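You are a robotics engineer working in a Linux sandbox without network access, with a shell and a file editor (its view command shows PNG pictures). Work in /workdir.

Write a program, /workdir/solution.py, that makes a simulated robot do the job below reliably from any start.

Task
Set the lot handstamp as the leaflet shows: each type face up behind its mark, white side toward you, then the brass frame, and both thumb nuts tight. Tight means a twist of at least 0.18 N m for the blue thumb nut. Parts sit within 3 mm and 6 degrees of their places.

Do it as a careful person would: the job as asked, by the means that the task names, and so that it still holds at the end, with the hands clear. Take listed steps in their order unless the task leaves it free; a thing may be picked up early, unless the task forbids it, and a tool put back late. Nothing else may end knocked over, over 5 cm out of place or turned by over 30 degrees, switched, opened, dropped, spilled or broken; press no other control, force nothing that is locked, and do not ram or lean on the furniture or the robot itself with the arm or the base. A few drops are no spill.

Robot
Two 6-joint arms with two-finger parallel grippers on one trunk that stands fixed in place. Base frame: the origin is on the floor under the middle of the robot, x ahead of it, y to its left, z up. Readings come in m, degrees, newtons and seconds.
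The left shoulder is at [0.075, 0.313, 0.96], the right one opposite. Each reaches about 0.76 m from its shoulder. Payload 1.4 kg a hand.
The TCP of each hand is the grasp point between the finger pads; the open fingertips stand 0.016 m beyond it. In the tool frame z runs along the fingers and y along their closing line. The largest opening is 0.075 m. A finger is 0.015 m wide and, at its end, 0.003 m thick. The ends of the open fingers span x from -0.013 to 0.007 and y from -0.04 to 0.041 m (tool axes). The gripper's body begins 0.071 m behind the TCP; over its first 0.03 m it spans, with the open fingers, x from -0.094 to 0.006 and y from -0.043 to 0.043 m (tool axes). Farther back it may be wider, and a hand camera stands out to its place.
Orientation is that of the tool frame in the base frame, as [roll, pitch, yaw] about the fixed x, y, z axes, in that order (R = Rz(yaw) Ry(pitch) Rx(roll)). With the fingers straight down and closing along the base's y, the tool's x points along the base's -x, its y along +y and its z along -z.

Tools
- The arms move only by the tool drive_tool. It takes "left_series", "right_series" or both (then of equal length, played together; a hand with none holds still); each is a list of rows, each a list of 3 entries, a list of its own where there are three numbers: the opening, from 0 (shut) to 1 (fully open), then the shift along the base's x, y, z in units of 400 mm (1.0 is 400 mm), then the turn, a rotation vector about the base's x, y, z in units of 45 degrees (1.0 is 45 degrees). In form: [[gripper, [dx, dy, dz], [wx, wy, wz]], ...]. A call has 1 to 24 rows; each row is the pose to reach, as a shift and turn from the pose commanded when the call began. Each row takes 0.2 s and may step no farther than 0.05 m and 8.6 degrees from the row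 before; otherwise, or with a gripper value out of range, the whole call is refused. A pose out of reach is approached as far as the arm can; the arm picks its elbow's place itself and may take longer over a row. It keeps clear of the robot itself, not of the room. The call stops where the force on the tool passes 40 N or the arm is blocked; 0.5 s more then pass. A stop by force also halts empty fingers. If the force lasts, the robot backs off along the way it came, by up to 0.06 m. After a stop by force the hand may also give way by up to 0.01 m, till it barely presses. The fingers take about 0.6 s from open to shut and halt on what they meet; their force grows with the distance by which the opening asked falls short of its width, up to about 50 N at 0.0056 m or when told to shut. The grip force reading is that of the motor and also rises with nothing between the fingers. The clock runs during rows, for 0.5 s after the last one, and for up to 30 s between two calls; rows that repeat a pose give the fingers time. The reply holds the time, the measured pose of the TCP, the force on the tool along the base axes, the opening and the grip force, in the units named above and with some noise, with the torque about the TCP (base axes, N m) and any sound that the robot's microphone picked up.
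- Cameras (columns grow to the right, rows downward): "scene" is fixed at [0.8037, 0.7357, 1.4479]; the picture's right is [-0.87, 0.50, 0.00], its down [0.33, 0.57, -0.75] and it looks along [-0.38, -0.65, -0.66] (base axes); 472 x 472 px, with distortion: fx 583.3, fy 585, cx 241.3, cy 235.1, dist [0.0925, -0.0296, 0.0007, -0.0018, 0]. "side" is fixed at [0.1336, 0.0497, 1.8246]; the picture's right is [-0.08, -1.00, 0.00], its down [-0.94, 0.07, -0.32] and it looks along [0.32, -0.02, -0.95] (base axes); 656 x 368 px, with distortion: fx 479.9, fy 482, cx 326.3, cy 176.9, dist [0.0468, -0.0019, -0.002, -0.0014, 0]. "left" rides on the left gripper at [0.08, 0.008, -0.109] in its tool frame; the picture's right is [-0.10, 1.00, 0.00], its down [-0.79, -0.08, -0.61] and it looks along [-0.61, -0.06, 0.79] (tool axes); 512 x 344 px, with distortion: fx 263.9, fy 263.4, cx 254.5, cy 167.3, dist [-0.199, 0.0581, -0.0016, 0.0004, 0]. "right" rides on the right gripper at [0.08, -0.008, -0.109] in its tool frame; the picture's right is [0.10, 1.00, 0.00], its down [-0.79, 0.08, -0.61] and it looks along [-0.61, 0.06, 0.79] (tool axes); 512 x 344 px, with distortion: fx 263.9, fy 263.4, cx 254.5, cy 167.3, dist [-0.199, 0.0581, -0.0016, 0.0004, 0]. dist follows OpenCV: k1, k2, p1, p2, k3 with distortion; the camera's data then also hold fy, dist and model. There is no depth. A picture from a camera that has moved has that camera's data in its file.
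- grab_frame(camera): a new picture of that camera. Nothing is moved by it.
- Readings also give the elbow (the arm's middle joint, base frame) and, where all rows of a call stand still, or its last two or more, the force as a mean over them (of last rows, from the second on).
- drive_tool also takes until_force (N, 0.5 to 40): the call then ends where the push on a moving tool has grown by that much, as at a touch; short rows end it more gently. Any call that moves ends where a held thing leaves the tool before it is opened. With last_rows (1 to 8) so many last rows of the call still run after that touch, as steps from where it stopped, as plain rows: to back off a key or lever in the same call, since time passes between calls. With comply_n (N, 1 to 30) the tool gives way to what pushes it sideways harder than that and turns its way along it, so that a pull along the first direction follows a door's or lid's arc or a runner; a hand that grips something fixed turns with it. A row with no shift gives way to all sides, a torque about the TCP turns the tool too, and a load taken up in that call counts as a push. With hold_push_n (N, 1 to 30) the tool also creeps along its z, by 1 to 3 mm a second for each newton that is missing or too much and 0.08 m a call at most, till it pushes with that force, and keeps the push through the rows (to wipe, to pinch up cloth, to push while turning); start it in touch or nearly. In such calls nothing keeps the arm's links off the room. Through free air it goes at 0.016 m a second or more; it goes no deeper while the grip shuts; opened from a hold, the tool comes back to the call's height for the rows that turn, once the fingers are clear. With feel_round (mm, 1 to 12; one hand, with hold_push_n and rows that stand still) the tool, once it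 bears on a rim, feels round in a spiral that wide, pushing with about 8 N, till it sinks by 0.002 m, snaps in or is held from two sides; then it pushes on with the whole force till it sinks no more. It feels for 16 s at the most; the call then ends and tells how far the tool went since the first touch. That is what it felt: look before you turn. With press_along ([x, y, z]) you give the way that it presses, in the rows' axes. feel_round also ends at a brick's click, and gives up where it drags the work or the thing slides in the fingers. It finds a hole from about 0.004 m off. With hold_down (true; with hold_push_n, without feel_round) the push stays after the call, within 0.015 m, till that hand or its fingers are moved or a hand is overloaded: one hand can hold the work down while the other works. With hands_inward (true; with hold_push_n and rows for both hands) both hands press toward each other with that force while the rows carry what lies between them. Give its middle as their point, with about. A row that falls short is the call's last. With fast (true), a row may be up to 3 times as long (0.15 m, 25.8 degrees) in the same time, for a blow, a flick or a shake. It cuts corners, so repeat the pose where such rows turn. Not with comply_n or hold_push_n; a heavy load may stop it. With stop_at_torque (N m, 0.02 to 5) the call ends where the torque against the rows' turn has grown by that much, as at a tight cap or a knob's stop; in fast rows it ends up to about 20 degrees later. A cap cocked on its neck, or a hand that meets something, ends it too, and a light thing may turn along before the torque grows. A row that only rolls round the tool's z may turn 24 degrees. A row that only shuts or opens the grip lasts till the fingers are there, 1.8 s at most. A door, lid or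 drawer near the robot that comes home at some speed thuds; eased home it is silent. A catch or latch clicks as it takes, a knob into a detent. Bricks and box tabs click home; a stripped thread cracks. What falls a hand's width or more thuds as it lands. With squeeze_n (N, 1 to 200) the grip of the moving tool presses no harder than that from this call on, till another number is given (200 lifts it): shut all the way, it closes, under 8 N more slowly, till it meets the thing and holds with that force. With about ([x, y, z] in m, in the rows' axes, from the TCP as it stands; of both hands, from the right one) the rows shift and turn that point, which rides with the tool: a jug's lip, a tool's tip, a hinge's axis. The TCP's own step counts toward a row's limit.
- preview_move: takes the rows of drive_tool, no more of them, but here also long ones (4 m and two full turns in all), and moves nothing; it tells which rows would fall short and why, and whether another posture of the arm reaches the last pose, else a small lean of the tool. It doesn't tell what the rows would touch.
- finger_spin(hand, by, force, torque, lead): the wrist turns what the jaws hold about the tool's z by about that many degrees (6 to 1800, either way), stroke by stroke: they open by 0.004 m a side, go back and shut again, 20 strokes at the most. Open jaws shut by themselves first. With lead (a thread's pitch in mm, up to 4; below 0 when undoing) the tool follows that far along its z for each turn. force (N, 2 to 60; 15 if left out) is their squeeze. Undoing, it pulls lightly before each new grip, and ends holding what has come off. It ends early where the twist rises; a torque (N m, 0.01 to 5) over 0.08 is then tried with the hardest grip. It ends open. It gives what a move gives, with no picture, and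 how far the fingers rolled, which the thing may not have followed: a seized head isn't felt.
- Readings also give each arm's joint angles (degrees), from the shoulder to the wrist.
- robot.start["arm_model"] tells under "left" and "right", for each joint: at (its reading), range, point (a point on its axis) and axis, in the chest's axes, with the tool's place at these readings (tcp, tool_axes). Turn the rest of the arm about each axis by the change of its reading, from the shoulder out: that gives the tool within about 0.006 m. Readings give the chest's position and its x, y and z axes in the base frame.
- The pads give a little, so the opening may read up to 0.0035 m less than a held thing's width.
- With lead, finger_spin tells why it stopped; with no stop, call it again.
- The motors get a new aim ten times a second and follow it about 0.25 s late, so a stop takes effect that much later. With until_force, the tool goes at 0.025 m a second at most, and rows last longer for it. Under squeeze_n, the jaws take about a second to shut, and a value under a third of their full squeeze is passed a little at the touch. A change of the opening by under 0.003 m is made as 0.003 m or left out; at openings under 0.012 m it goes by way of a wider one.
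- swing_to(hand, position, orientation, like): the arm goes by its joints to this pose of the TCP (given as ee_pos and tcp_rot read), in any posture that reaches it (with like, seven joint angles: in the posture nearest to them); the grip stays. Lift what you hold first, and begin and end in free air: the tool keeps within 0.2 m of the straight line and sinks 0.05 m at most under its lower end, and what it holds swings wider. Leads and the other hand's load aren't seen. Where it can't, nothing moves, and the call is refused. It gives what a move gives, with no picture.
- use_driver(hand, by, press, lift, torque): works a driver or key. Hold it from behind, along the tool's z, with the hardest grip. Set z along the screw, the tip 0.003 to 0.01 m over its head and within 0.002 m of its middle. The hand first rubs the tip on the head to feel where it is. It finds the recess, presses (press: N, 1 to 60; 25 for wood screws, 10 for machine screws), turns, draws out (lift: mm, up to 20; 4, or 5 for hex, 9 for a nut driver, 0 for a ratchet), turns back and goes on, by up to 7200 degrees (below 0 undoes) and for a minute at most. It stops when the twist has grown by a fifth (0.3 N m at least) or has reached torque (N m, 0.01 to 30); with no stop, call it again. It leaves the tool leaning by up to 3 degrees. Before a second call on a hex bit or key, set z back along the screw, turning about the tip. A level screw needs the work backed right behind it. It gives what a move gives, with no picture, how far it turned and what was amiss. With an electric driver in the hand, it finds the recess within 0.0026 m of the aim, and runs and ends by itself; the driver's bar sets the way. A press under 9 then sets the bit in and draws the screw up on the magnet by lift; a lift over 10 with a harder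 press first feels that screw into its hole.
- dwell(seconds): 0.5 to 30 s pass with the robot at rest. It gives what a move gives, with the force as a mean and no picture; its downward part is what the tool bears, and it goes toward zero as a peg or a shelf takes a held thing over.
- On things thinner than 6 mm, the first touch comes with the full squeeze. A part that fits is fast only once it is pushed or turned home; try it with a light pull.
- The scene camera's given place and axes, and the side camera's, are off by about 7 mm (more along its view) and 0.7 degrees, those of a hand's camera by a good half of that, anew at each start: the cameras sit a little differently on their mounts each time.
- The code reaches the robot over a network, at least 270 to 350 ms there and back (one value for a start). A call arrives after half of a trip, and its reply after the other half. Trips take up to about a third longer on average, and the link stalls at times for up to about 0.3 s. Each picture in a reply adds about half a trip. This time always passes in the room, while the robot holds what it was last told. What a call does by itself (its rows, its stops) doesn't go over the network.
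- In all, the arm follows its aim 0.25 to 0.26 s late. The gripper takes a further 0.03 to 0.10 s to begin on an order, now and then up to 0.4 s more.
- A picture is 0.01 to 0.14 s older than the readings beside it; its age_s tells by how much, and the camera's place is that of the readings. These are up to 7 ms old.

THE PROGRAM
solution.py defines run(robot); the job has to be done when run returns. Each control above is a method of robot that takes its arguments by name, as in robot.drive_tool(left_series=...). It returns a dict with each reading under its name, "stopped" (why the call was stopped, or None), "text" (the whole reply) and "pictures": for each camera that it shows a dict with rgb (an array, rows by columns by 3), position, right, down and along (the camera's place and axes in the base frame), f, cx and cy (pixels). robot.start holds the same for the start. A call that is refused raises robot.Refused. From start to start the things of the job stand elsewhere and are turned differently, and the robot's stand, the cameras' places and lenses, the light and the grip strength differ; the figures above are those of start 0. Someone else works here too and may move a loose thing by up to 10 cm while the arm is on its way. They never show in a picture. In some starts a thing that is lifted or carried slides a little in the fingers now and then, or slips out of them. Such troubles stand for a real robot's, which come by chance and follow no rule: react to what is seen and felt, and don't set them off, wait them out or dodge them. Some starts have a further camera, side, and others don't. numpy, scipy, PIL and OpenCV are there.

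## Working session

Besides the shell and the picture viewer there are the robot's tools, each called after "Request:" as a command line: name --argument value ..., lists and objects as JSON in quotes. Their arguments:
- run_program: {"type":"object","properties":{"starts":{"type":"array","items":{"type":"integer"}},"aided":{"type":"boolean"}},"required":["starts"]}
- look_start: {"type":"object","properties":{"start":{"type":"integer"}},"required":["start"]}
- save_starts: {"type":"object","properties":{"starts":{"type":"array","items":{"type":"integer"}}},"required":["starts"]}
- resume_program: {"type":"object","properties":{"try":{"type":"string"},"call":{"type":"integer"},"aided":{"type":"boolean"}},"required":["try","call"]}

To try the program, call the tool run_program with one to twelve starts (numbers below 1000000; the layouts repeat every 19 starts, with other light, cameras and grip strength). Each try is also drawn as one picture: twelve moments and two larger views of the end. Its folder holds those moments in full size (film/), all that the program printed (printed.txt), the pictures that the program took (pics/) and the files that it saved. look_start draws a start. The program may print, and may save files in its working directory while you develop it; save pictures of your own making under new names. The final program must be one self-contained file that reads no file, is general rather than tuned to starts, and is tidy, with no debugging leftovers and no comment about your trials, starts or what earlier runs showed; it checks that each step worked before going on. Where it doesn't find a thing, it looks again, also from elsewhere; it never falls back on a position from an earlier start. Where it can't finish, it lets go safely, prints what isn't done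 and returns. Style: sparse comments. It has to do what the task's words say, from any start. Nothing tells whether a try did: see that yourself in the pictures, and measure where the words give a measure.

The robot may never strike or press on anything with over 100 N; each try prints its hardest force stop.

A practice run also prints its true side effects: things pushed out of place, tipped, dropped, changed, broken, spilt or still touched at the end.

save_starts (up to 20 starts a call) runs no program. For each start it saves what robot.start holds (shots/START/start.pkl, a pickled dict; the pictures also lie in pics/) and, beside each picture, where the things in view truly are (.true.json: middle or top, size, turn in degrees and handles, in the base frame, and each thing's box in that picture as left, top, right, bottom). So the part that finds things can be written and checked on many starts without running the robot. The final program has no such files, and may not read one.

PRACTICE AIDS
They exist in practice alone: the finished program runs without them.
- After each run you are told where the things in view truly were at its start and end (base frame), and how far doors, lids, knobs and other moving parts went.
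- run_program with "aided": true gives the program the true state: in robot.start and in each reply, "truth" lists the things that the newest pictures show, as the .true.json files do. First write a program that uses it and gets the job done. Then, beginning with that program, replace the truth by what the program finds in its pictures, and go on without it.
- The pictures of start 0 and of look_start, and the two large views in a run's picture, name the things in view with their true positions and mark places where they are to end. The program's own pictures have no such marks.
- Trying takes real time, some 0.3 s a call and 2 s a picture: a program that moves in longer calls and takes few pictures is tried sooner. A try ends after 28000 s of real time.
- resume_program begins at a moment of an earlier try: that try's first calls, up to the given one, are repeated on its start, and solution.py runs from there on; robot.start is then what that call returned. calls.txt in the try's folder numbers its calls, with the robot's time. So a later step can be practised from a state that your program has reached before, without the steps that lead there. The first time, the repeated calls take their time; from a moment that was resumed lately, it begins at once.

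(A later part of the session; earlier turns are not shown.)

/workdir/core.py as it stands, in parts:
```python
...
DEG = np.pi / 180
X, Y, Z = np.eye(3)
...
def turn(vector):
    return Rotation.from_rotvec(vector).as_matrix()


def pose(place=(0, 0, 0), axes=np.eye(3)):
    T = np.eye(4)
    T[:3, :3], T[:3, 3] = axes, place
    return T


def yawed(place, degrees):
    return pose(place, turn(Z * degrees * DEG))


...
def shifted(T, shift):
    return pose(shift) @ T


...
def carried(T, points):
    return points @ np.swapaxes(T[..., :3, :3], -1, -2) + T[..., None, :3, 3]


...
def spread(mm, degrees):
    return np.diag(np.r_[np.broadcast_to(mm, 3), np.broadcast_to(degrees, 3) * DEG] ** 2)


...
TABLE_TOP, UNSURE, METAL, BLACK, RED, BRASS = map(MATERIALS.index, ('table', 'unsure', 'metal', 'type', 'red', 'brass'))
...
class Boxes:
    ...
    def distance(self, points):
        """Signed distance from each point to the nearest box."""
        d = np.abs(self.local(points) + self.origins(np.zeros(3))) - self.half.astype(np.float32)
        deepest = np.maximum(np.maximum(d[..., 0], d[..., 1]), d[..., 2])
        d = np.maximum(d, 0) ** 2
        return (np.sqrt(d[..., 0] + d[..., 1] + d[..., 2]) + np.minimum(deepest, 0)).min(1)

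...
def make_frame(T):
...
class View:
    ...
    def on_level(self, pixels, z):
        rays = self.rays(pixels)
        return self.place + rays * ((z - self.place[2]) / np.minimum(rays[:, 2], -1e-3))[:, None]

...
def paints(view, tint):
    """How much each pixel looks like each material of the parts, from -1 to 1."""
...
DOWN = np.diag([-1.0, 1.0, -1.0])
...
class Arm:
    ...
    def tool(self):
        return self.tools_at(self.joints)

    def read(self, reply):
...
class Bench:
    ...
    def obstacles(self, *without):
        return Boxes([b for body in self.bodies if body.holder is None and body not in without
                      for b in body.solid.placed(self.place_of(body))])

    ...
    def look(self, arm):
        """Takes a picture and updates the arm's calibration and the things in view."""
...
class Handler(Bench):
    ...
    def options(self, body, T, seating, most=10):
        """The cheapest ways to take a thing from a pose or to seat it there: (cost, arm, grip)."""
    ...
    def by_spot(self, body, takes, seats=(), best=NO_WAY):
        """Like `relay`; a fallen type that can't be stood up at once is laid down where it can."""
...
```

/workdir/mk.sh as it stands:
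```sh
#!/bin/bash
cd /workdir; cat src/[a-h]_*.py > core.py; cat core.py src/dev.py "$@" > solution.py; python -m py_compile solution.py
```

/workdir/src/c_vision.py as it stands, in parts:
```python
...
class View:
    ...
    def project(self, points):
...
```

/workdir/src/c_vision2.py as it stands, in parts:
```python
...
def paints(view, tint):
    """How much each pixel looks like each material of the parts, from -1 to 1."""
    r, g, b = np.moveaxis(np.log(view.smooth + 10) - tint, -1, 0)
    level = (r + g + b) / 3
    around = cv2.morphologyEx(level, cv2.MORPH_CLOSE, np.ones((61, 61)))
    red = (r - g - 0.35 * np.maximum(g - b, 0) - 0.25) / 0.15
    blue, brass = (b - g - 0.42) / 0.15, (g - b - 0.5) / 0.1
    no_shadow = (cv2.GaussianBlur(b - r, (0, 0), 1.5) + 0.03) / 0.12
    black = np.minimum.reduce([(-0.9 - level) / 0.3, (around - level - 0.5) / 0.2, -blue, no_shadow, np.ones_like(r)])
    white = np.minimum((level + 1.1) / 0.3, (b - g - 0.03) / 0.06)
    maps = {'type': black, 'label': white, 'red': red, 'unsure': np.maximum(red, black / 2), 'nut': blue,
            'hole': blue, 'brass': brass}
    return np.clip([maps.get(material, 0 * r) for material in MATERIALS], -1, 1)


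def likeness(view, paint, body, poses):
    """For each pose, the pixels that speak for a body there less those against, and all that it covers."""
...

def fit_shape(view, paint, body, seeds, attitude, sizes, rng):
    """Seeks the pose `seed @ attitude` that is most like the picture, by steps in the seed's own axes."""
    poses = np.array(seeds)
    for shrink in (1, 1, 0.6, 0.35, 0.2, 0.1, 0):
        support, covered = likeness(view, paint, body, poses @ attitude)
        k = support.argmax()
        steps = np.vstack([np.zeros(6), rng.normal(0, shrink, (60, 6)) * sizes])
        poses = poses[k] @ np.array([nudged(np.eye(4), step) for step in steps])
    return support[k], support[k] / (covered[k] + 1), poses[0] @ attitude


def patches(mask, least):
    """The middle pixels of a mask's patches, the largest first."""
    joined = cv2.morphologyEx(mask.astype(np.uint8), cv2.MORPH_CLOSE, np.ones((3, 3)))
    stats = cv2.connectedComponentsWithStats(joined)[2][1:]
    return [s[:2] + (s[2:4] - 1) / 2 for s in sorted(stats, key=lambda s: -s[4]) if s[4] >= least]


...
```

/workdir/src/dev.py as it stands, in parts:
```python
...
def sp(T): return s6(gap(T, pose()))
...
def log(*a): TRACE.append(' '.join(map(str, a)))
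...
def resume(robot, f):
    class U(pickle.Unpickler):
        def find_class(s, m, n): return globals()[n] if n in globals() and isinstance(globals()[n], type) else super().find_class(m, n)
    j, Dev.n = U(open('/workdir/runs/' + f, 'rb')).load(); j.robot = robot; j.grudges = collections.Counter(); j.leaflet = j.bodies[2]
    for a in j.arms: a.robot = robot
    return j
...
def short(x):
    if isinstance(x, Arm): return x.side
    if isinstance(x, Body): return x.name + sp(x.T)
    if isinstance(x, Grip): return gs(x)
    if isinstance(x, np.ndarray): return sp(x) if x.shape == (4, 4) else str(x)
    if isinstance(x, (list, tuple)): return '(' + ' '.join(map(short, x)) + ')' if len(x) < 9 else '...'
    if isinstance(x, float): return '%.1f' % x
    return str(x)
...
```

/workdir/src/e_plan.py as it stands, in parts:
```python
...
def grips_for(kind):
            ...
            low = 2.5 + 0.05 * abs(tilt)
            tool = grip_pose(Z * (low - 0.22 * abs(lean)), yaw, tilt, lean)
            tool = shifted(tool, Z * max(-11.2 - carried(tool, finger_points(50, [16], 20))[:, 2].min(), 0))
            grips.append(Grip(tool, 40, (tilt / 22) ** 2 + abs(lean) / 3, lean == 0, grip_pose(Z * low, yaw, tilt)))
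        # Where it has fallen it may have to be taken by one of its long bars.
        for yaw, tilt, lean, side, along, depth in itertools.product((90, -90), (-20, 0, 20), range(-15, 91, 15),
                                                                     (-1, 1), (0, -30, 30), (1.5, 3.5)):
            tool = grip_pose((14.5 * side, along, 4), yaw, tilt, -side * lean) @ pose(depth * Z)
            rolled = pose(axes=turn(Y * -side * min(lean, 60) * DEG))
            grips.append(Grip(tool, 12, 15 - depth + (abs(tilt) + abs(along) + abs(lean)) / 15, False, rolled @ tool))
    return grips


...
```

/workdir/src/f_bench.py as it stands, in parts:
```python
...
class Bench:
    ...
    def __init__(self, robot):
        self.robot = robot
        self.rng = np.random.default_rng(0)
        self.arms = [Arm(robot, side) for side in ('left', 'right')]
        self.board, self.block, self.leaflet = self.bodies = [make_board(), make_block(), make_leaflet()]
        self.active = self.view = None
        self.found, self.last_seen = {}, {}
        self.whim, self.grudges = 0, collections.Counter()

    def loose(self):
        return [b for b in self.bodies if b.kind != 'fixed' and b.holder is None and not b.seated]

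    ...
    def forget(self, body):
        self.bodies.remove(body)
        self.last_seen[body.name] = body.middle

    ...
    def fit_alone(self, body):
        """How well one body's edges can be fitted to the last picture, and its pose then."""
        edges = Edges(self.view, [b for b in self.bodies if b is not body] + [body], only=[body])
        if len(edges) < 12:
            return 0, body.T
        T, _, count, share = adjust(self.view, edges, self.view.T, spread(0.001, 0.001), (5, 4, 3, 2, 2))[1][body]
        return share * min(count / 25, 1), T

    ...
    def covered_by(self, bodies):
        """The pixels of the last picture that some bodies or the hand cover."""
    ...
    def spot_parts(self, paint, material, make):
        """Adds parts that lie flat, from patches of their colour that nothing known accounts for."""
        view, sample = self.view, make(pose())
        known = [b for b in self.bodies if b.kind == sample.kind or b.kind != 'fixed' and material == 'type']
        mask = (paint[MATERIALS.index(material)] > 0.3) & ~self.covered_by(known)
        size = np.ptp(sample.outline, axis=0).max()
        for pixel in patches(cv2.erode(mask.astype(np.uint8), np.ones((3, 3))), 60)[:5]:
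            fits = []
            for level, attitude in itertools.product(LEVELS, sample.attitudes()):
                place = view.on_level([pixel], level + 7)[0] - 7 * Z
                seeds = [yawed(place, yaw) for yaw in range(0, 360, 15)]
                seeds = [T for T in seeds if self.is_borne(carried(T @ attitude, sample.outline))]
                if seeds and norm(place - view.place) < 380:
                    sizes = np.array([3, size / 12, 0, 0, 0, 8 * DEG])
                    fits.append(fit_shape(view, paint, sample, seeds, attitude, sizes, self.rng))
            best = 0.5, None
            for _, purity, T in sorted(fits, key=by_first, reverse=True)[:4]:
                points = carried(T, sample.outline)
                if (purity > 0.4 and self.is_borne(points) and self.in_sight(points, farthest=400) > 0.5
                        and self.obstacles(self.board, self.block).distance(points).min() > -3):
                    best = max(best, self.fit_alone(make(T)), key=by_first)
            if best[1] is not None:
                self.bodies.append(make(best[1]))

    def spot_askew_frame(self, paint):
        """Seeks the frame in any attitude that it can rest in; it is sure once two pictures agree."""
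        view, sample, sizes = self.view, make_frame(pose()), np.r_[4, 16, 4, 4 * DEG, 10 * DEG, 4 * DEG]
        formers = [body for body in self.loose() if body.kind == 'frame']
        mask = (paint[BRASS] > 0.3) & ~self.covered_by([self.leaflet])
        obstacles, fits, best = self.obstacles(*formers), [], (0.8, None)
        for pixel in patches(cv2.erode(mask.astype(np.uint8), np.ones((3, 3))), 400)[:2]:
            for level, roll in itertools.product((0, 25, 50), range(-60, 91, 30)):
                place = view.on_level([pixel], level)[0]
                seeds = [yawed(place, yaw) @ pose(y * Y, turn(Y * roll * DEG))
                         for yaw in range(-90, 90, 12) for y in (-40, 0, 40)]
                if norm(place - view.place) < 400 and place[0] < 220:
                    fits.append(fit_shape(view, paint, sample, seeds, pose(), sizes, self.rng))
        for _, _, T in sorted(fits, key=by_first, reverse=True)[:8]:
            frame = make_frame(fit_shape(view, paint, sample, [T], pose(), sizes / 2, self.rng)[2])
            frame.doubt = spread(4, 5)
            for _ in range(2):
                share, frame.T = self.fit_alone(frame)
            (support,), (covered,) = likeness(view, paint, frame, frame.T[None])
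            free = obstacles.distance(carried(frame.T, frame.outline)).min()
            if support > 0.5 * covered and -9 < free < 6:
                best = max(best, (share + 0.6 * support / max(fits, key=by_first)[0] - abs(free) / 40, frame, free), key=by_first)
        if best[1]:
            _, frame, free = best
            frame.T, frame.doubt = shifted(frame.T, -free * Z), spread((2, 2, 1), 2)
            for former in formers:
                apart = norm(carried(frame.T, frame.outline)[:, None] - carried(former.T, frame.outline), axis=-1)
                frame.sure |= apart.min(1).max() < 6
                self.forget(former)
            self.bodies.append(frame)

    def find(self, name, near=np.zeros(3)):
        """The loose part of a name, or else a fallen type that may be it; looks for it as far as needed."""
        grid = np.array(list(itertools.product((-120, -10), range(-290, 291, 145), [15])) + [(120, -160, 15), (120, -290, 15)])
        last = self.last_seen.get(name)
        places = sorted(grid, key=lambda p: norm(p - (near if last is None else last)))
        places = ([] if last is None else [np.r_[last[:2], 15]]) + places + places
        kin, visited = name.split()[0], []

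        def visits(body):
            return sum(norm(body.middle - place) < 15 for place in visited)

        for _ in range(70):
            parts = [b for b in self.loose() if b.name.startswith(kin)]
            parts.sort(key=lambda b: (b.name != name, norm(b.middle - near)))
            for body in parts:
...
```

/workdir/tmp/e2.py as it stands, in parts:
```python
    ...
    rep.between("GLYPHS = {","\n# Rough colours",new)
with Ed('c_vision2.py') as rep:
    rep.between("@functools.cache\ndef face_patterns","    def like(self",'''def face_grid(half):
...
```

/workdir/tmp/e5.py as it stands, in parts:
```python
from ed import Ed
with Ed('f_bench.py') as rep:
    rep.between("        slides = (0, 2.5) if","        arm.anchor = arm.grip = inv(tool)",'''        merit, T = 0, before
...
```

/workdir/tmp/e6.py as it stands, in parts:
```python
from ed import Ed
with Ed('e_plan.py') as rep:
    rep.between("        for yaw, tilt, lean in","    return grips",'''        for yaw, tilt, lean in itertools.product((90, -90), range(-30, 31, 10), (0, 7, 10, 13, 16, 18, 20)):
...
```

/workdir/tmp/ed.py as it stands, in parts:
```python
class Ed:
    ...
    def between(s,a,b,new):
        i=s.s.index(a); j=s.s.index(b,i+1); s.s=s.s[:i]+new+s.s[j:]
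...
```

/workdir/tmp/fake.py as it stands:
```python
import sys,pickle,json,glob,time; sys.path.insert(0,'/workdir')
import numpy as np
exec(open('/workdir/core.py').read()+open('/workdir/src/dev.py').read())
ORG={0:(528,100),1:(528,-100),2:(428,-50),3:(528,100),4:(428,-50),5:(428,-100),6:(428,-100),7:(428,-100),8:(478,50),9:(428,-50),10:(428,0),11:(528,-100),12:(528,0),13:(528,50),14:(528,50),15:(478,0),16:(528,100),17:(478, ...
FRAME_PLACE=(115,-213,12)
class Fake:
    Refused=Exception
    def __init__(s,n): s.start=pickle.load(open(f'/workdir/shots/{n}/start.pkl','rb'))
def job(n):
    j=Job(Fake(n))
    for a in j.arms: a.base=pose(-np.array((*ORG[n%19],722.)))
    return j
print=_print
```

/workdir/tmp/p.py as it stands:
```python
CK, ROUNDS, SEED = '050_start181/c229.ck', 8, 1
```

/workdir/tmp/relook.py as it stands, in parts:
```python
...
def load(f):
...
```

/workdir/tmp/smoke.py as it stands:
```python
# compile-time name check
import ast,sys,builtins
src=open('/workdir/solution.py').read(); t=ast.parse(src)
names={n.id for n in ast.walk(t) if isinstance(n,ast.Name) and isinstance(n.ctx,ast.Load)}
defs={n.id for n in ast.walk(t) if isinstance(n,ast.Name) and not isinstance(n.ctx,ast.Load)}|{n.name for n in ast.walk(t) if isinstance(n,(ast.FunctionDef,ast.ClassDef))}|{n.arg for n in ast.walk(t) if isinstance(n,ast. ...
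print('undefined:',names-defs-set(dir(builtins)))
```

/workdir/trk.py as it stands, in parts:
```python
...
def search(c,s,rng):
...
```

```bash
cd /workdir && cat > tmp/q1.py <<'E'
exec(open('tmp/fake.py').read())
j=resume(Fake(10),'052_start181/c174.ck')
f=[b for b in j.bodies if b.kind=='frame']
print([short(b) for b in f])
f=f[0]; f.T=pose((-45.5,-7.9,7.0),turn(Y*-19*DEG))
ob=j.obstacles(f)
print('free',ob.distance(carried(f.T,f.outline)).min())
t=time.time(); takes=j.options(f,f.T,False,40); print(len(takes),time.time()-t)
for c,a,g in takes[:10]: print('%.1f'%c,a.side,g.width,sp(f.T@g.tool@inv(pose(axes=DOWN))), sp(g.tool@inv(pose(axes=DOWN))))
print(short(j.by_spot(f,takes)))
for dz in (0,-1,-2):
    f.T=pose((-45.5,-7.9,7.0+dz),turn(Y*-19*DEG)); takes=j.options(f,f.T,False,40); print(dz,len(takes),short(j.by_spot(f,takes)))
E
python tmp/q1.py
```

```text
['brass frame[-45.5 -8.5 5.5 | 0.3 -18.8 -0.1]']
free 0.48863697
22 0.5601315498352051
17.2 left 12 [-61.4 22.1 18.5 | 3.1 -3.1 -90.0] [-11.3 30.0 16.1 | -11.8 11.8 -89.4]
17.3 right 12 [-61.5 -7.9 20.5 | -3.1 -3.1 90.0] [-10.7 0.0 18.0 | 11.8 11.8 89.4]
17.5 left 12 [-61.4 -37.9 18.5 | 3.1 -3.1 -90.0] [-11.3 -30.0 16.1 | -11.8 11.8 -89.4]
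18.1 left 12 [-61.5 -7.9 20.5 | 3.1 -3.1 -90.0] [-10.7 0.0 18.0 | -11.8 11.8 -89.4]
18.4 left 12 [-61.5 -37.9 20.5 | 3.1 -3.1 -90.0] [-10.7 -30.0 18.0 | -11.8 11.8 -89.4]
18.7 right 12 [-61.5 22.1 20.5 | -3.1 -3.1 90.0] [-10.7 30.0 18.0 | 11.8 11.8 89.4]
18.9 right 12 [-61.4 -37.9 18.5 | -3.1 -3.1 90.0] [-11.3 -30.0 16.1 | 11.8 11.8 89.4]
19.5 left 12 [-61.5 -32.9 19.7 | -12.6 -18.8 -89.7] [-11.0 -25.0 17.2 | -27.1 -3.9 -85.9]
19.8 right 12 [-61.5 -42.9 19.7 | 12.6 -18.8 89.7] [-11.0 -35.0 17.2 | 27.1 -3.9 85.9]
20.1 left 12 [-61.5 -2.9 19.7 | -12.6 -18.8 -89.7] [-11.0 5.0 17.2 | -27.1 -3.9 -85.9]
(inf None None None)
0 22 (inf None None None)
-1 22 (inf None None None)
-2 6 (inf None None None)
```

```bash
cd /workdir && cat tmp/a2.py; cat tmp/ed.py; PYTHONPATH=tmp python - <<'E'
from ed import Ed
with Ed('e_plan.py') as rep:
    rep("""            rolled = pose(axes=turn(Y * -side * min(lean, 60) * DEG))
""","""            rolled = pose(Z * (2 + abs(lean) / 3), turn(Y * -side * min(lean, 60) * DEG))
""")
with Ed('f_bench.py') as rep:
    rep("spread((2, 2, 1), 2)","spread((2, 2, 0.1), (0.3, 1.5, 1.5))")
    rep("""        mask = (paint[BRASS] > 0.3) & ~self.covered_by([self.leaflet])
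""","""        mask = (paint[BRASS] > 0.3) & ~self.covered_by([self.leaflet])
        paint = np.where(self.covered_by(b for b in self.bodies if b.seated), paint.clip(0), paint)
""")
E
./mk.sh; python tmp/q1.py | tail -4
```

```text
exec(open('/workdir/tmp/a1.py').read().rsplit('if __name__',1)[0])
prev=[]
for f in sys.argv[1:]:
    j,arm,p=load(f+'.pkl'); j.bodies=[b for b in j.bodies if b.kind!='frame']; j.look(arm); t=time.time(); j.bodies+=prev
    j.spot_askew_frame(paints(j.view,arm.tint)); prev=[b for b in j.bodies if b.kind=='frame']
    print(f,'%.1fs'%(time.time()-t),*[(desc(b.T),b.sure) for b in prev])
    for b in prev: b.sure=False
class Ed:
    def __init__(s,p): s.p='/workdir/src/'+p; s.s=open(s.p).read()
    def __enter__(s): return s
    def __call__(s,a,b):
        assert s.s.count(a)==1,(s.s.count(a),a)
        s.s=s.s.replace(a,b)
    def between(s,a,b,new):
        i=s.s.index(a); j=s.s.index(b,i+1); s.s=s.s[:i]+new+s.s[j:]
    def __exit__(s,t,*a):
        if t is None: open(s.p,'w').write(s.s)
(66.5 left y-90 t15 c14.5 [-110.0 0.0 -12.0 | 0.0 0.0 0.0])
0 22 (61.2 left y-90 t15 c12.5 [-125.0 0.0 -12.0 | 0.0 0.0 -10.0])
-1 22 (66.1 left y-90 t15 c12.5 [-125.0 0.0 -12.0 | 0.0 0.0 0.0])
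-2 6 (64.1 left y-90 t15 c14.5 [-125.0 0.0 -12.0 | 0.0 0.0 0.0])
```

```bash
cd /workdir && echo "CK, ROUNDS, SEED = '050_start181/c229.ck', 8, 2" > tmp/p.py && ./mk.sh src/x14.py tmp/p.py && python tmp/smoke.py | tail -3
```

```text
undefined: set()
```

Request:
resume_program --try "050_start181" --call 229 --aided true

```text
start 181: the program ran to its end; ended at 1214 s after 345 calls; force stops 0; side effects: none; picture: runs/053_start181/film.png
truly, at the start (base frame, m): figure nine type middle [0.383, 0.305, 0.74], turned -90.0 degrees; figure two type middle [0.383, 0.217, 0.74], turned -90.0 degrees; letter l type middle [0.383, 0.173, 0.74], turned -90.0 degrees; figure three type middle [0.445, 0.261, 0.74], turned -90.0 degrees; figure seven type middle [0.445, 0.217, 0.74], turned -90.0 degrees; figure four type middle [0.445, 0.173, 0.74], turned -90.0 degrees; letter t type middle [0.383, -0.261, 0.74], turned -90.0 degrees; letter o type middle [0.383, -0.305, 0.74], turned -90.0 degrees; brass clamp frame middle [0.543, -0.213, 0.738], turned -90.0 degrees; blue thumb nut middle [0.448, -0.176, 0.728], turned 29.0 degrees; blue thumb nut middle [0.453, -0.265, 0.728], turned -90.0 degrees; letter e type middle [0.383, 0.261, 0.74], turned -90.0 degrees; stamp leaflet middle [0.56, 0.118, 0.867], turned -90.0 degrees; handstamp block middle [0.428, 0.0, 0.744], turned -90.0 degrees; figure five type middle [0.445, 0.305, 0.74], turned -90.0 degrees; packing carton right flap middle [0.53, 0.38, 0.866], turned to 5.0 degrees (shut -90.0, open 60.0)
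truly, at the end (base frame, m): figure nine type middle [0.429, 0.036, 0.756], turned -90.0 degrees; figure two type middle [0.429, 0.023, 0.756], turned -90.0 degrees; letter l type middle [0.428, -0.049, 0.756], turned -90.0 degrees; figure three type middle [0.429, 0.05, 0.756], turned -90.0 degrees; figure seven type middle [0.429, 0.008, 0.756], turned -89.0 degrees; figure four type middle [0.429, -0.008, 0.756], turned -90.0 degrees; letter t type middle [0.429, -0.022, 0.756], turned -90.0 degrees; letter o type middle [0.428, -0.035, 0.756], turned -90.0 degrees; brass clamp frame middle [0.531, -0.224, 0.738], turned 90.0 degrees; blue thumb nut middle [0.448, -0.176, 0.728], turned 30.0 degrees; blue thumb nut middle [0.453, -0.265, 0.728], turned -89.0 degrees; packing carton front flap middle [0.47, 0.465, 0.87], turned to 6.0 degrees (shut -90.0, open 60.0); packing carton left flap middle [0.53, 0.55, 0.866], turned to 7.0 degrees (shut -90.0, open 60.0); packing carton right flap middle [0.53, 0.38, 0.866], turned to 5.0 degrees (shut -90.0, open 60.0); letter e type middle [0.383, 0.261, 0.74], turned -90.0 degrees; figure five type middle [0.445, 0.305, 0.74], turned -90.0 degrees
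truly, parts that move: packing carton right flap turns from -90 (shut) to 60 (open) degrees: 5 at the start, 5 to 5 on the way, 5 at the end; packing carton front flap turns from -90 (shut) to 60 (open) degrees: 6 at the start, 6 to 6 on the way, 6 at the end; packing carton left flap turns from -90 (shut) to 60 (open) degrees: 7 at the start, 7 to 7 on the way, 7 at the end
round 0 took 16 s
  lies [  23. -223.   17.] y0 t0
Trouble: stopped in row 4 (right hand): the held thing left the tool; the commanded pose is now the measured one
round 1 took 245 s
  lies [ -81. -216.    1.] y180 t29
Trouble: the brass frame is not where it was
round 2 took 44 s
  lies [-128. -205.   -8.] y177 t180
round 3 took 29 s
  lies [-100. -221.   -8.] y180 t0
round 4 took 77 s
  lies [-126.   16.   -8.] y180 t0
round 5 took 21 s
  lies [-48.  -4.  11.] y181 t162
round 6 took 77 s
  lies [-82.  11.   1.] y180 t153
Trouble: stopped in row 4 (left hand): the held thing left the tool; the commanded pose is now the measured one
round 7 took 89 s
  lies [ 103. -224.   16.] y180 t180
Not done: brass frame, a tight thumb nut, a tight thumb nut
```

```bash
cd /workdir && grep  "DROP\|askew\|>>\|pick\|put \|stock" runs/053_start181/trace.txt | cut -c1-170 | head -48; ls runs/049_start*/c2[0-9][0-9].ck | tr '\n' ' '; grep -H -B3 "pick.*brass frame" runs/049_start15[235]/trace.txt runs/050_start186/trace.txt | grep checkpoint
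```

```text
  pick right brass frame[114.7 -211.7 12.0 | -0.0 0.1 -0.0] y90 t0 c0.0
   DROP brass frame [-3.7 -223.3 84.2 | 0.3 -2.1 0.1]
   askew brass frame[22.6 -224.6 14.3 | 1.5 0.5 1.0] TRUE [  23. -223.   17.] y0 t0
   stock -thumb nut[19.8 -175.6 -0.2 | -0.2 -0.2 74.1] +brass frame[22.6 -224.6 14.3 | 1.5 0.5 1.0]
   askew brass frame[23.6 -224.8 13.7 | 0.8 -0.2 0.4]! TRUE [  23. -223.   17.] y0 t0
   stock -brass frame[21.9 -225.0 14.2 | 1.4 1.3 0.8] +brass frame[23.6 -224.8 13.7 | 0.8 -0.2 0.4]!
  pick right brass frame[23.6 -224.8 13.7 | 0.8 -0.2 0.4] y90 t0 c0.0
   stock -thumb nut[24.8 -264.6 0.1 | 0.0 -0.2 -45.1]
>> Trouble: stopped in row 4 (right hand): the held thing left the tool; the commanded pose is now the measured one
   askew brass frame[22.3 -232.5 7.4 | -1.9 -31.6 -0.6] TRUE [  14. -225.   16.] y1 t20
   stock +brass frame[22.3 -232.5 7.4 | -1.9 -31.6 -0.6]
   askew TRUE [  14. -225.   16.] y1 t20
   stock -brass frame[22.3 -232.5 7.4 | -1.9 -31.6 -0.6]
   askew TRUE [  14. -225.   16.] y1 t20
   askew brass frame[26.5 -230.5 4.8 | 2.9 -33.7 0.2] TRUE [  14. -225.   16.] y1 t20
   stock +brass frame[26.5 -230.5 4.8 | 2.9 -33.7 0.2]
   askew brass frame[14.1 -225.6 11.1 | 2.8 -18.0 0.6] TRUE [  14. -225.   16.] y1 t20
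   stock -brass frame[26.5 -230.5 4.8 | 2.9 -33.7 0.2] +brass frame[14.1 -225.6 11.1 | 2.8 -18.0 0.6]
   askew brass frame[21.7 -229.5 28.9 | -3.0 60.1 -7.5] TRUE [  14. -225.   16.] y1 t20
   stock -brass frame[14.1 -225.6 11.1 | 2.8 -18.0 0.6] +brass frame[21.7 -229.5 28.9 | -3.0 60.1 -7.5]
   askew TRUE [  14. -225.   16.] y1 t20
   stock -brass frame[21.7 -229.5 28.9 | -3.0 60.1 -7.5]
   askew TRUE [  14. -225.   16.] y1 t20
   askew brass frame[17.1 -178.8 57.0 | -8.0 85.5 -5.3] TRUE [  14. -225.   16.] y1 t20
   stock +brass frame[17.1 -178.8 57.0 | -8.0 85.5 -5.3]
   askew brass frame[16.8 -224.8 12.6 | 1.9 -28.1 0.1] TRUE [  14. -225.   16.] y1 t20
   stock -brass frame[17.1 -178.8 57.0 | -8.0 85.5 -5.3] +brass frame[16.8 -224.8 12.6 | 1.9 -28.1 0.1]
   askew brass frame[9.1 -223.9 16.4 | -0.6 -19.3 -3.1] TRUE [  14. -225.   16.] y1 t20
   stock -brass frame[16.8 -224.8 12.6 | 1.9 -28.1 0.1] +brass frame[9.1 -223.9 16.4 | -0.6 -19.3 -3.1]
   askew brass frame[-1.6 -385.1 46.3 | -22.6 -22.4 -7.8] TRUE [  14. -225.   16.] y1 t20
   stock -brass frame[9.1 -223.9 16.4 | -0.6 -19.3 -3.1] +brass frame[-1.6 -385.1 46.3 | -22.6 -22.4 -7.8]
   askew TRUE [  14. -225.   16.] y1 t20
   stock -brass frame[-1.6 -385.1 46.3 | -22.6 -22.4 -7.8]
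   askew brass frame[27.8 -222.9 8.4 | 7.4 -24.2 4.3] TRUE [  14. -225.   16.] y1 t20
   stock +brass frame[27.8 -222.9 8.4 | 7.4 -24.2 4.3]
   askew brass frame[27.8 -240.8 4.6 | -2.4 -35.9 -2.3] TRUE [  14. -225.   16.] y1 t20
   stock -brass frame[27.8 -222.9 8.4 | 7.4 -24.2 4.3] +brass frame[27.8 -240.8 4.6 | -2.4 -35.9 -2.3]
   askew brass frame[16.2 -224.1 11.6 | 3.3 -18.0 0.9] TRUE [  14. -225.   16.] y1 t20
   stock -brass frame[27.8 -240.8 4.6 | -2.4 -35.9 -2.3] +brass frame[16.2 -224.1 11.6 | 3.3 -18.0 0.9]
   askew brass frame[16.2 -224.1 11.6 | 3.3 -18.0 0.9] TRUE [  14. -225.   16.] y1 t20
   askew brass frame[16.2 -224.1 11.6 | 3.3 -18.0 0.9] TRUE [  14. -225.   16.] y1 t20
   askew brass frame[-72.7 -114.5 52.9 | 39.3 -10.4 68.5] TRUE [  14. -225.   16.] y1 t20
   stock -brass frame[16.0 -224.2 11.7 | 3.3 -18.5 1.0] +brass frame[-72.7 -114.5 52.9 | 39.3 -10.4 68.5]
   askew brass frame[17.8 -225.6 16.0 | -0.7 -43.8 -0.6] TRUE [  14. -225.   16.] y1 t20
   stock -brass frame[-72.7 -114.5 52.9 | 39.3 -10.4 68.5] +brass frame[17.8 -225.6 16.0 | -0.7 -43.8 -0.6]
   askew brass frame[17.8 -225.6 16.0 | -0.7 -43.8 -0.6] TRUE [  14. -225.   16.] y1 t20
   askew brass frame[17.8 -225.6 16.0 | -0.7 -43.8 -0.6] TRUE [  14. -225.   16.] y1 t20
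   askew brass frame[21.0 -223.6 10.2 | 2.6 -20.8 0.2] TRUE [  14. -225.   16.] y1 t20
runs/049_start152/c237.ck runs/049_start152/c259.ck runs/049_start152/c261.ck runs/049_start153/c220.ck runs/049_start153/c248.ck runs/049_start153/c269.ck runs/049_start153/c291.ck runs/049_start153/c293.ck runs/049_start155/c206.ck runs/049_start155/c252.ck runs/049_start155/c280.ck runs/049_start155/c282.ck runs/049_start163/c288.ck runs/049_start164/c213.ck runs/049_start165/c207.ck runs/049_start165/c257.ck runs/049_start165/c288.ck runs/049_start166/c208.ck runs/049_start166/c249.ck runs/049_start166/c292.ck runs/049_start168/c205.ck runs/049_start168/c228.ck runs/049_start168/c269.ck runs/049_start152/trace.txt-checkpoint c261 call 261
runs/049_start153/trace.txt-checkpoint c293 call 293
runs/049_start155/trace.txt-checkpoint c282 call 282
runs/050_start186/trace.txt-checkpoint c226 call 226
```

```bash
cd /workdir && awk '/left the tool/{f=1} f&&/ k[0-9]/{k=$1} f&&/askew/{print k, $0; n++} n>17{exit}' runs/053_start181/trace.txt | cut -c1-75 | sed 's/ TRUE.*//' | awk '{printf "%s ", $1}' ; cat > tmp/q2.py <<'E'
import sys; src=open('/workdir/tmp/relook.py').read().rsplit('if __name__',1)[0]; exec(src)
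ims=[]
for f in sys.argv[1:]:
    j,arm,p=load(f+'.pkl'); j.bodies=[b for b in j.bodies if b.kind!='frame']; j.look(arm)
    pa=paints(j.view,arm.tint)[BRASS]
    a=(255*(j.view.rgb[:,:,::-1]/255)**.7).astype(np.uint8); b=cv2.cvtColor(((pa+1)*127).astype(np.uint8),cv2.COLOR_GRAY2BGR); b[j.view.hidden>0]=(80,0,0)
    ims.append(np.vstack([a[::-1,::-1],b[::-1,::-1]]))
M=np.hstack(ims); cv2.imwrite('tmp/v.png',cv2.resize(M,None,fx=.75,fy=.75,interpolation=cv2.INTER_AREA))
E
```

```text
k094 k095 k096 k097 k098 k099 k100 k101 k102 k103 k104 k105 k106 k107 k108 k109 k110 k111 
```

```bash
cd /workdir && python tmp/q2.py runs/053_start181/k094 runs/053_start181/k095 runs/053_start181/k098 runs/053_start181/k099
```

```text
(no output)
```

View /workdir/tmp/v.png

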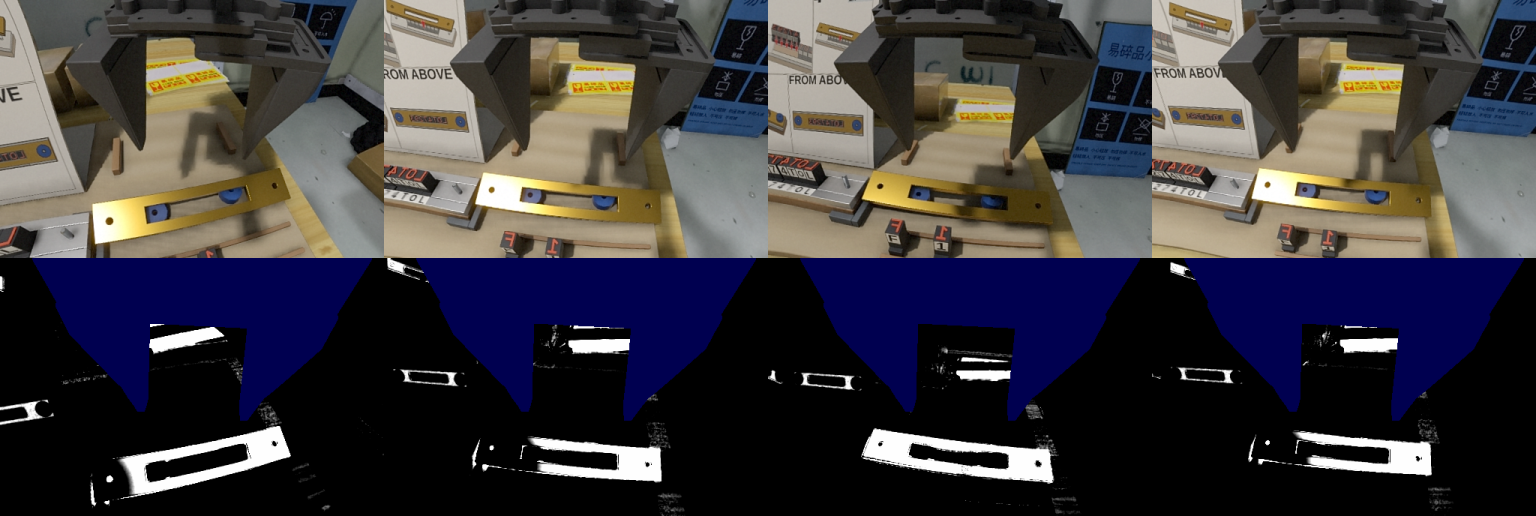

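```bash
cd /workdir && cat > tmp/q3.py <<'E'
import sys; src=open('/workdir/tmp/relook.py').read().rsplit('if __name__',1)[0]; exec(src)
j,arm,p=load('runs/053_start181/k095.pkl'); j.bodies=[b for b in j.bodies if b.kind!='frame']; j.look(arm); v=j.view
T=pose((14,-225,12),turn(Y*-20*DEG))
def show(pt):
    u=v.project(np.array(pt,float)[None])[0].round().astype(int); c=v.smooth[u[1],u[0]]; r,g,b=np.log(c+10)-arm.tint; print(np.round(pt),c,'level %.2f g-b %.2f r-g %.2f'%((r+g+b)/3,g-b,r-g))
for y in range(-100,105,20): show(carried(T,np.array([[14.,y,8]]))[0])
for pt in ((-20,-200,0),(60,-200,0),(0,-336,-12),(90,-50,80),(-18,-70,25),(0,-75,25)): show(pt)
E
python tmp/q3.py; sed -n 1,200p src/c_vision.py | grep -n "def \|class "; cat tmp/a1.py | head -30
```

```text
[  24. -325.   24.] [68.1 48.2  9.2] level -1.18 g-b 0.87 r-g 0.18
[  24. -305.   24.] [82.7 58.8 11.8] level -1.02 g-b 0.91 r-g 0.18
[  24. -285.   24.] [91.9 66.6 14.8] level -0.91 g-b 0.89 r-g 0.17
[  24. -265.   24.] [107.8  77.2  18. ] level -0.78 g-b 0.90 r-g 0.18
[  24. -245.   24.] [132.1  98.   22.3] level -0.60 g-b 0.97 r-g 0.16
[  24. -225.   24.] [168.4 125.7  33.8] level -0.34 g-b 0.89 r-g 0.16
[  24. -205.   24.] [227.3 178.5  53.9] level -0.01 g-b 0.84 r-g 0.11
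[  24. -185.   24.] [254.8 234.4  89.8] level 0.26 g-b 0.66 r-g -0.04
[  24. -165.   24.] [254.8 254.8 176.7] level 0.49 g-b 0.11 r-g -0.12
[  24. -145.   24.] [255.  255.  238.3] level 0.59 g-b -0.18 r-g -0.12
[  24. -125.   24.] [254.3 254.3 243.3] level 0.59 g-b -0.20 r-g -0.12
[ -20 -200    0] [137.5 121.2  94.2] level -0.13 g-b -0.01 r-g 0.00
[  60 -200    0] [142.  122.3  91.3] level -0.13 g-b 0.03 r-g 0.02
[   0 -336  -12] [111.1  93.2  50.2] level -0.46 g-b 0.30 r-g 0.04
[ 90 -50  80] [172.1 165.3 154.8] level 0.19 g-b -0.18 r-g -0.08
[-18 -70  25] [143.3 143.  142.3] level 0.06 g-b -0.24 r-g -0.11
[  0 -75  25] [137.2 135.  134.1] level 0.01 g-b -0.23 r-g -0.10
6:class View:
9:    def __init__(self, picture, T):
19:    def place(self):
22:    def project(self, points):
33:    def rays(self, pixels):
38:    def on_level(self, pixels, z):
42:    def shows(self, points, margin=4):
50:    def hide_hand(self, tool, opening):
60:    def sample(self, uv, image=None):
65:    def across(self, points, tangents):
73:    def seek(self, uv, normal, expected, shiny, reach):
98:class Edges:
101:    def __init__(self, view, bodies, spacing=3.0, only=None):
146:    def __len__(self):
149:    def measure(self, view, poses, reach):
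160:def share_of(fits, lit, rate):
167:def align(view, edges, expected, doubt, reaches):
179:def adjust(view, edges, expected, doubt, reaches):
exec(open('/workdir/tmp/relook.py').read().split("if __name__")[0])
BRASS=MATERIALS.index('brass')
def askew(self,paint,verbose=False):
    view,sample=self.view,make_frame(pose())
    mask=(paint[BRASS]>0.3)&~self.covered_by(self.bodies[2:3])
    out=[]
    for pixel in patches(cv2.erode(mask.astype(np.uint8),np.ones((3,3))),400)[:2]:
        fits=[]; sizes=np.r_[4,16,4,4*DEG,10*DEG,4*DEG]
        for level,roll in itertools.product((10,35),range(-60,91,30)):
            place=view.on_level([pixel],level)[0]
            if norm(place-view.place)>400: continue
            seeds=[yawed(place,yaw)@pose((0,y,0),turn(Y*roll*DEG)) for yaw in range(-90,90,12) for y in (-40,0,40)]
            fits.append(fit_shape(view,paint,sample,seeds,pose(-4*Z),sizes,self.rng))
        for s,p,T in sorted(fits,key=by_first,reverse=True)[:6]:
            s,p,T=fit_shape(view,paint,sample,[T@pose(4*Z)],pose(-4*Z),sizes/2,self.rng)
            b=make_frame(T)
            for _ in range(2):
                b.doubt=spread(4,5); share,b.T=self.fit_alone(b)
            pts=carried(b.T,b.outline)
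            out.append((share,s,p,self.obstacles().distance(pts).min(),self.in_sight(pts,farthest=400),b.T))
    return sorted(out,key=by_first,reverse=True)
def desc(T):
    if T[2,2]<0: T=T@pose(8*Z,turn(Y*np.pi))
    if T[1,1]<0: T=T@yawed((0,0,0),180)
    c=carried(T,4*Z[None])[0]; return '%s yaw %.0f pitch %.0f roll %.0f'%(c,np.degrees(np.arctan2(-T[0,1],T[1,1])),np.degrees(np.arcsin(T[2,1])),np.degrees(np.arctan2(-T[2,0],T[2,2])))
if __name__=='__main__':
  for f in sys.argv[1:]:
    j,arm,p=load(f+'.pkl'); j.bodies=[b for b in j.bodies if b.kind!='frame']; j.look(arm); t=time.time()
    o=askew(j,paints(j.view,arm.tint)); print(f,'%.1fs'%(time.time()-t))
    for x in o[:3]: print('    share %.2f sup %.0f pur %.2f dist %.1f sight %.2f'%x[:5],desc(x[5]))
```

```bash
cd /workdir && PYTHONPATH=tmp python - <<'E'
from ed import Ed
with Ed('c_vision2.py') as rep:
    rep("""    blue, brass = (b - g - 0.42) / 0.15, (g - b - 0.5) / 0.1
""","""    glare = np.minimum((view.smooth[..., :2].min(-1) - 235) / 15, 0.25)
    blue, brass = (b - g - 0.42) / 0.15, np.maximum((g - b - 0.5) / 0.1, glare)
""")
    rep('''def fit_shape(view, paint, body, seeds, attitude, sizes, rng):
    """Seeks the pose `seed @ attitude` that is most like the picture, by steps in the seed's own axes."""
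''','''def fit_shape(sights, body, seeds, attitude, sizes, rng):
    """Seeks the pose `seed @ attitude` that is most like some painted views, by steps in the seed's own axes."""
''')
    rep("support, covered = likeness(view, paint, body, poses @ attitude)\n        k =","support, covered = np.sum([likeness(*sight, body, poses @ attitude) for sight in sights], 0)\n        k =")
with Ed('f_bench.py') as rep:
    rep("fit_shape(view, paint, sample, seeds, attitude, sizes, self.rng)","fit_shape([(view, paint)], sample, seeds, attitude, sizes, self.rng)")
    rep("self.found, self.last_seen = {}, {}","self.found, self.last_seen, self.sights = {}, {}, []")
    rep("kin, visited = name.split()[0], []","kin, visited, self.sights = name.split()[0], [], []")
    rep.between("    def spot_askew_frame","    def find(",'''    def spot_askew_frame(self, paint):
        """Seeks the frame in any attitude that it can rest in; it is sure once two pictures agree."""
        view, sample, sizes = self.view, make_frame(pose()), np.r_[4, 16, 4, 4 * DEG, 10 * DEG, 4 * DEG]
        formers = [body for body in self.loose() if body.kind == 'frame']
        mask = (paint[BRASS] > 0.2) & ~self.covered_by([self.leaflet])
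        paint = np.where(self.covered_by(b for b in self.bodies if b.seated), paint.clip(0), paint)
        sights = self.sights[-2:] + [(view, paint)]
        obstacles, best = self.obstacles(*formers), (0.8, None)
        fits = [fit_shape(sights, sample, [former.T], pose(), sizes, self.rng) for former in formers]
        for pixel in patches(cv2.erode(mask.astype(np.uint8), np.ones((3, 3))), 400)[:2]:
            for level, roll in itertools.product((0, 25, 50), range(-60, 91, 30)):
                place = view.on_level([pixel], level)[0]
                seeds = [yawed(place, yaw) @ pose(y * Y, turn(Y * roll * DEG))
                         for yaw in range(-90, 90, 12) for y in (-40, 0, 40)]
                if norm(place - view.place) < 400 and place[0] < 220:
                    fits.append(fit_shape(sights, sample, seeds, pose(), sizes, self.rng))
        for _, _, T in sorted(fits, key=by_first, reverse=True)[:8]:
            frame = make_frame(fit_shape(sights, sample, [T], pose(), sizes / 2, self.rng)[2])
            frame.doubt = spread(3, 4)
            for _ in range(2):
                share, frame.T = self.fit_alone(frame)
            (support,), (covered,) = np.sum([likeness(*sight, frame, frame.T[None]) for sight in sights], 0)
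            free = obstacles.distance(carried(frame.T, frame.outline)).min()
            if support > 0.5 * covered and -9 < free < 16:
                merit = share + 0.6 * support / max(fits, key=by_first)[0] - min(abs(free), 5) / 40
                best = max(best, (merit, frame, free), key=by_first)
        if best[1]:
            _, frame, free = best
            frame.T, frame.doubt = shifted(frame.T, -free * (free < 3) * Z), spread((2, 2, 0.1), (0.3, 1.5, 1.5))
            for former in formers:
                apart = norm(carried(frame.T, frame.outline)[:, None] - carried(former.T, frame.outline), axis=-1)
                frame.sure |= apart.min(1).max() < 6
                self.forget(former)
            self.bodies.append(frame)
            self.sights = sights

''')
E
./mk.sh; cat > tmp/a3.py <<'E'
# a3.py runs/X ... : replay the frame searches
import re
exec(open('/workdir/tmp/a1.py').read().rsplit('if __name__',1)[0])
def seqs(run):
    out=[];k=None;last=None
    for l in open(run+'/trace.txt'):
        m=re.match(r'    (k\d+) ',l)
        if m: k=m[1]
        m=re.search(r'askew.*TRUE (\[.*\]) y(-?\d+) t(\d+)',l)
        if m:
            if m[0].split('TRUE')[1]!=last: out.append((np.array(m[1][1:-1].split(),float),int(m[2]),int(m[3]),[])); last=m[0].split('TRUE')[1]
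            out[-1][3].append(k)
    return out
for run in sys.argv[1:]:
  for c,yaw,tilt,ks in seqs(run):
    prev=[];sights=[];res=[];t=time.time()
    for k in ks[:14]:
        j,arm,p=load(f'{run}/{k}.pkl'); j.bodies=[b for b in j.bodies if b.kind!='frame']; j.look(arm); j.bodies+=prev; j.sights=sights
        j.spot_askew_frame(paints(j.view,arm.tint)); old=prev; prev=[b for b in j.bodies if b.kind=='frame']; sights=j.sights
        if not prev or prev==old: res.append('-'); continue
        b=prev[0]; res.append('%.0f/%.0f%s'%(norm(carried(b.T,4*Z[None])[0]-c),np.degrees(np.arccos(b.T[2,2]))-min(tilt,180-tilt),'!'*int(b.sure)))
        if b.sure: prev=[];sights=[]
    print(run[5:8],ks[0],c,tilt,' '.join(res),'%.0fs'%(time.time()-t),flush=True)
E
python tmp/a3.py runs/052_start181 runs/053_start181
```

```text
052 k095 [-120.    3.   -8.] 0 1/1 3s
052 k108 [  72. -224.   11.] 22 7/12 - 4/5 1/-1 3/-13 6/9 4/-0 5/-11 5/0 6/-4 3/-2 2/-1 2/-2! 136s
052 k133 [-47.  -8.  11.] 19 1/1 1/3! 5/2 2/-1 4/3 28s
053 k089 [  23. -223.   17.] 0 2/1 9/8 10s
053 k094 [  14. -225.   16.] 20 3/-5 6/5 2/4 2/10 7/1 7/11 4/-0 - 1/13 2/5 1/0 3/2 2/-0 1/-0! 157s
053 k128 [ -81. -216.    1.] 29 1/-3 1/-9! 10s
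053 k138 [-128. -205.   -8.] 180 - - 4s
053 k147 [-100. -221.   -8.] 0 - - - 8s
053 k170 [-48.  -4.  11.] 162 1/2 6/3 2/1 1/-1 1/0! 40s
053 k187 [-82.  11.   1.] 153 0/-1 4/-0! 9s
```

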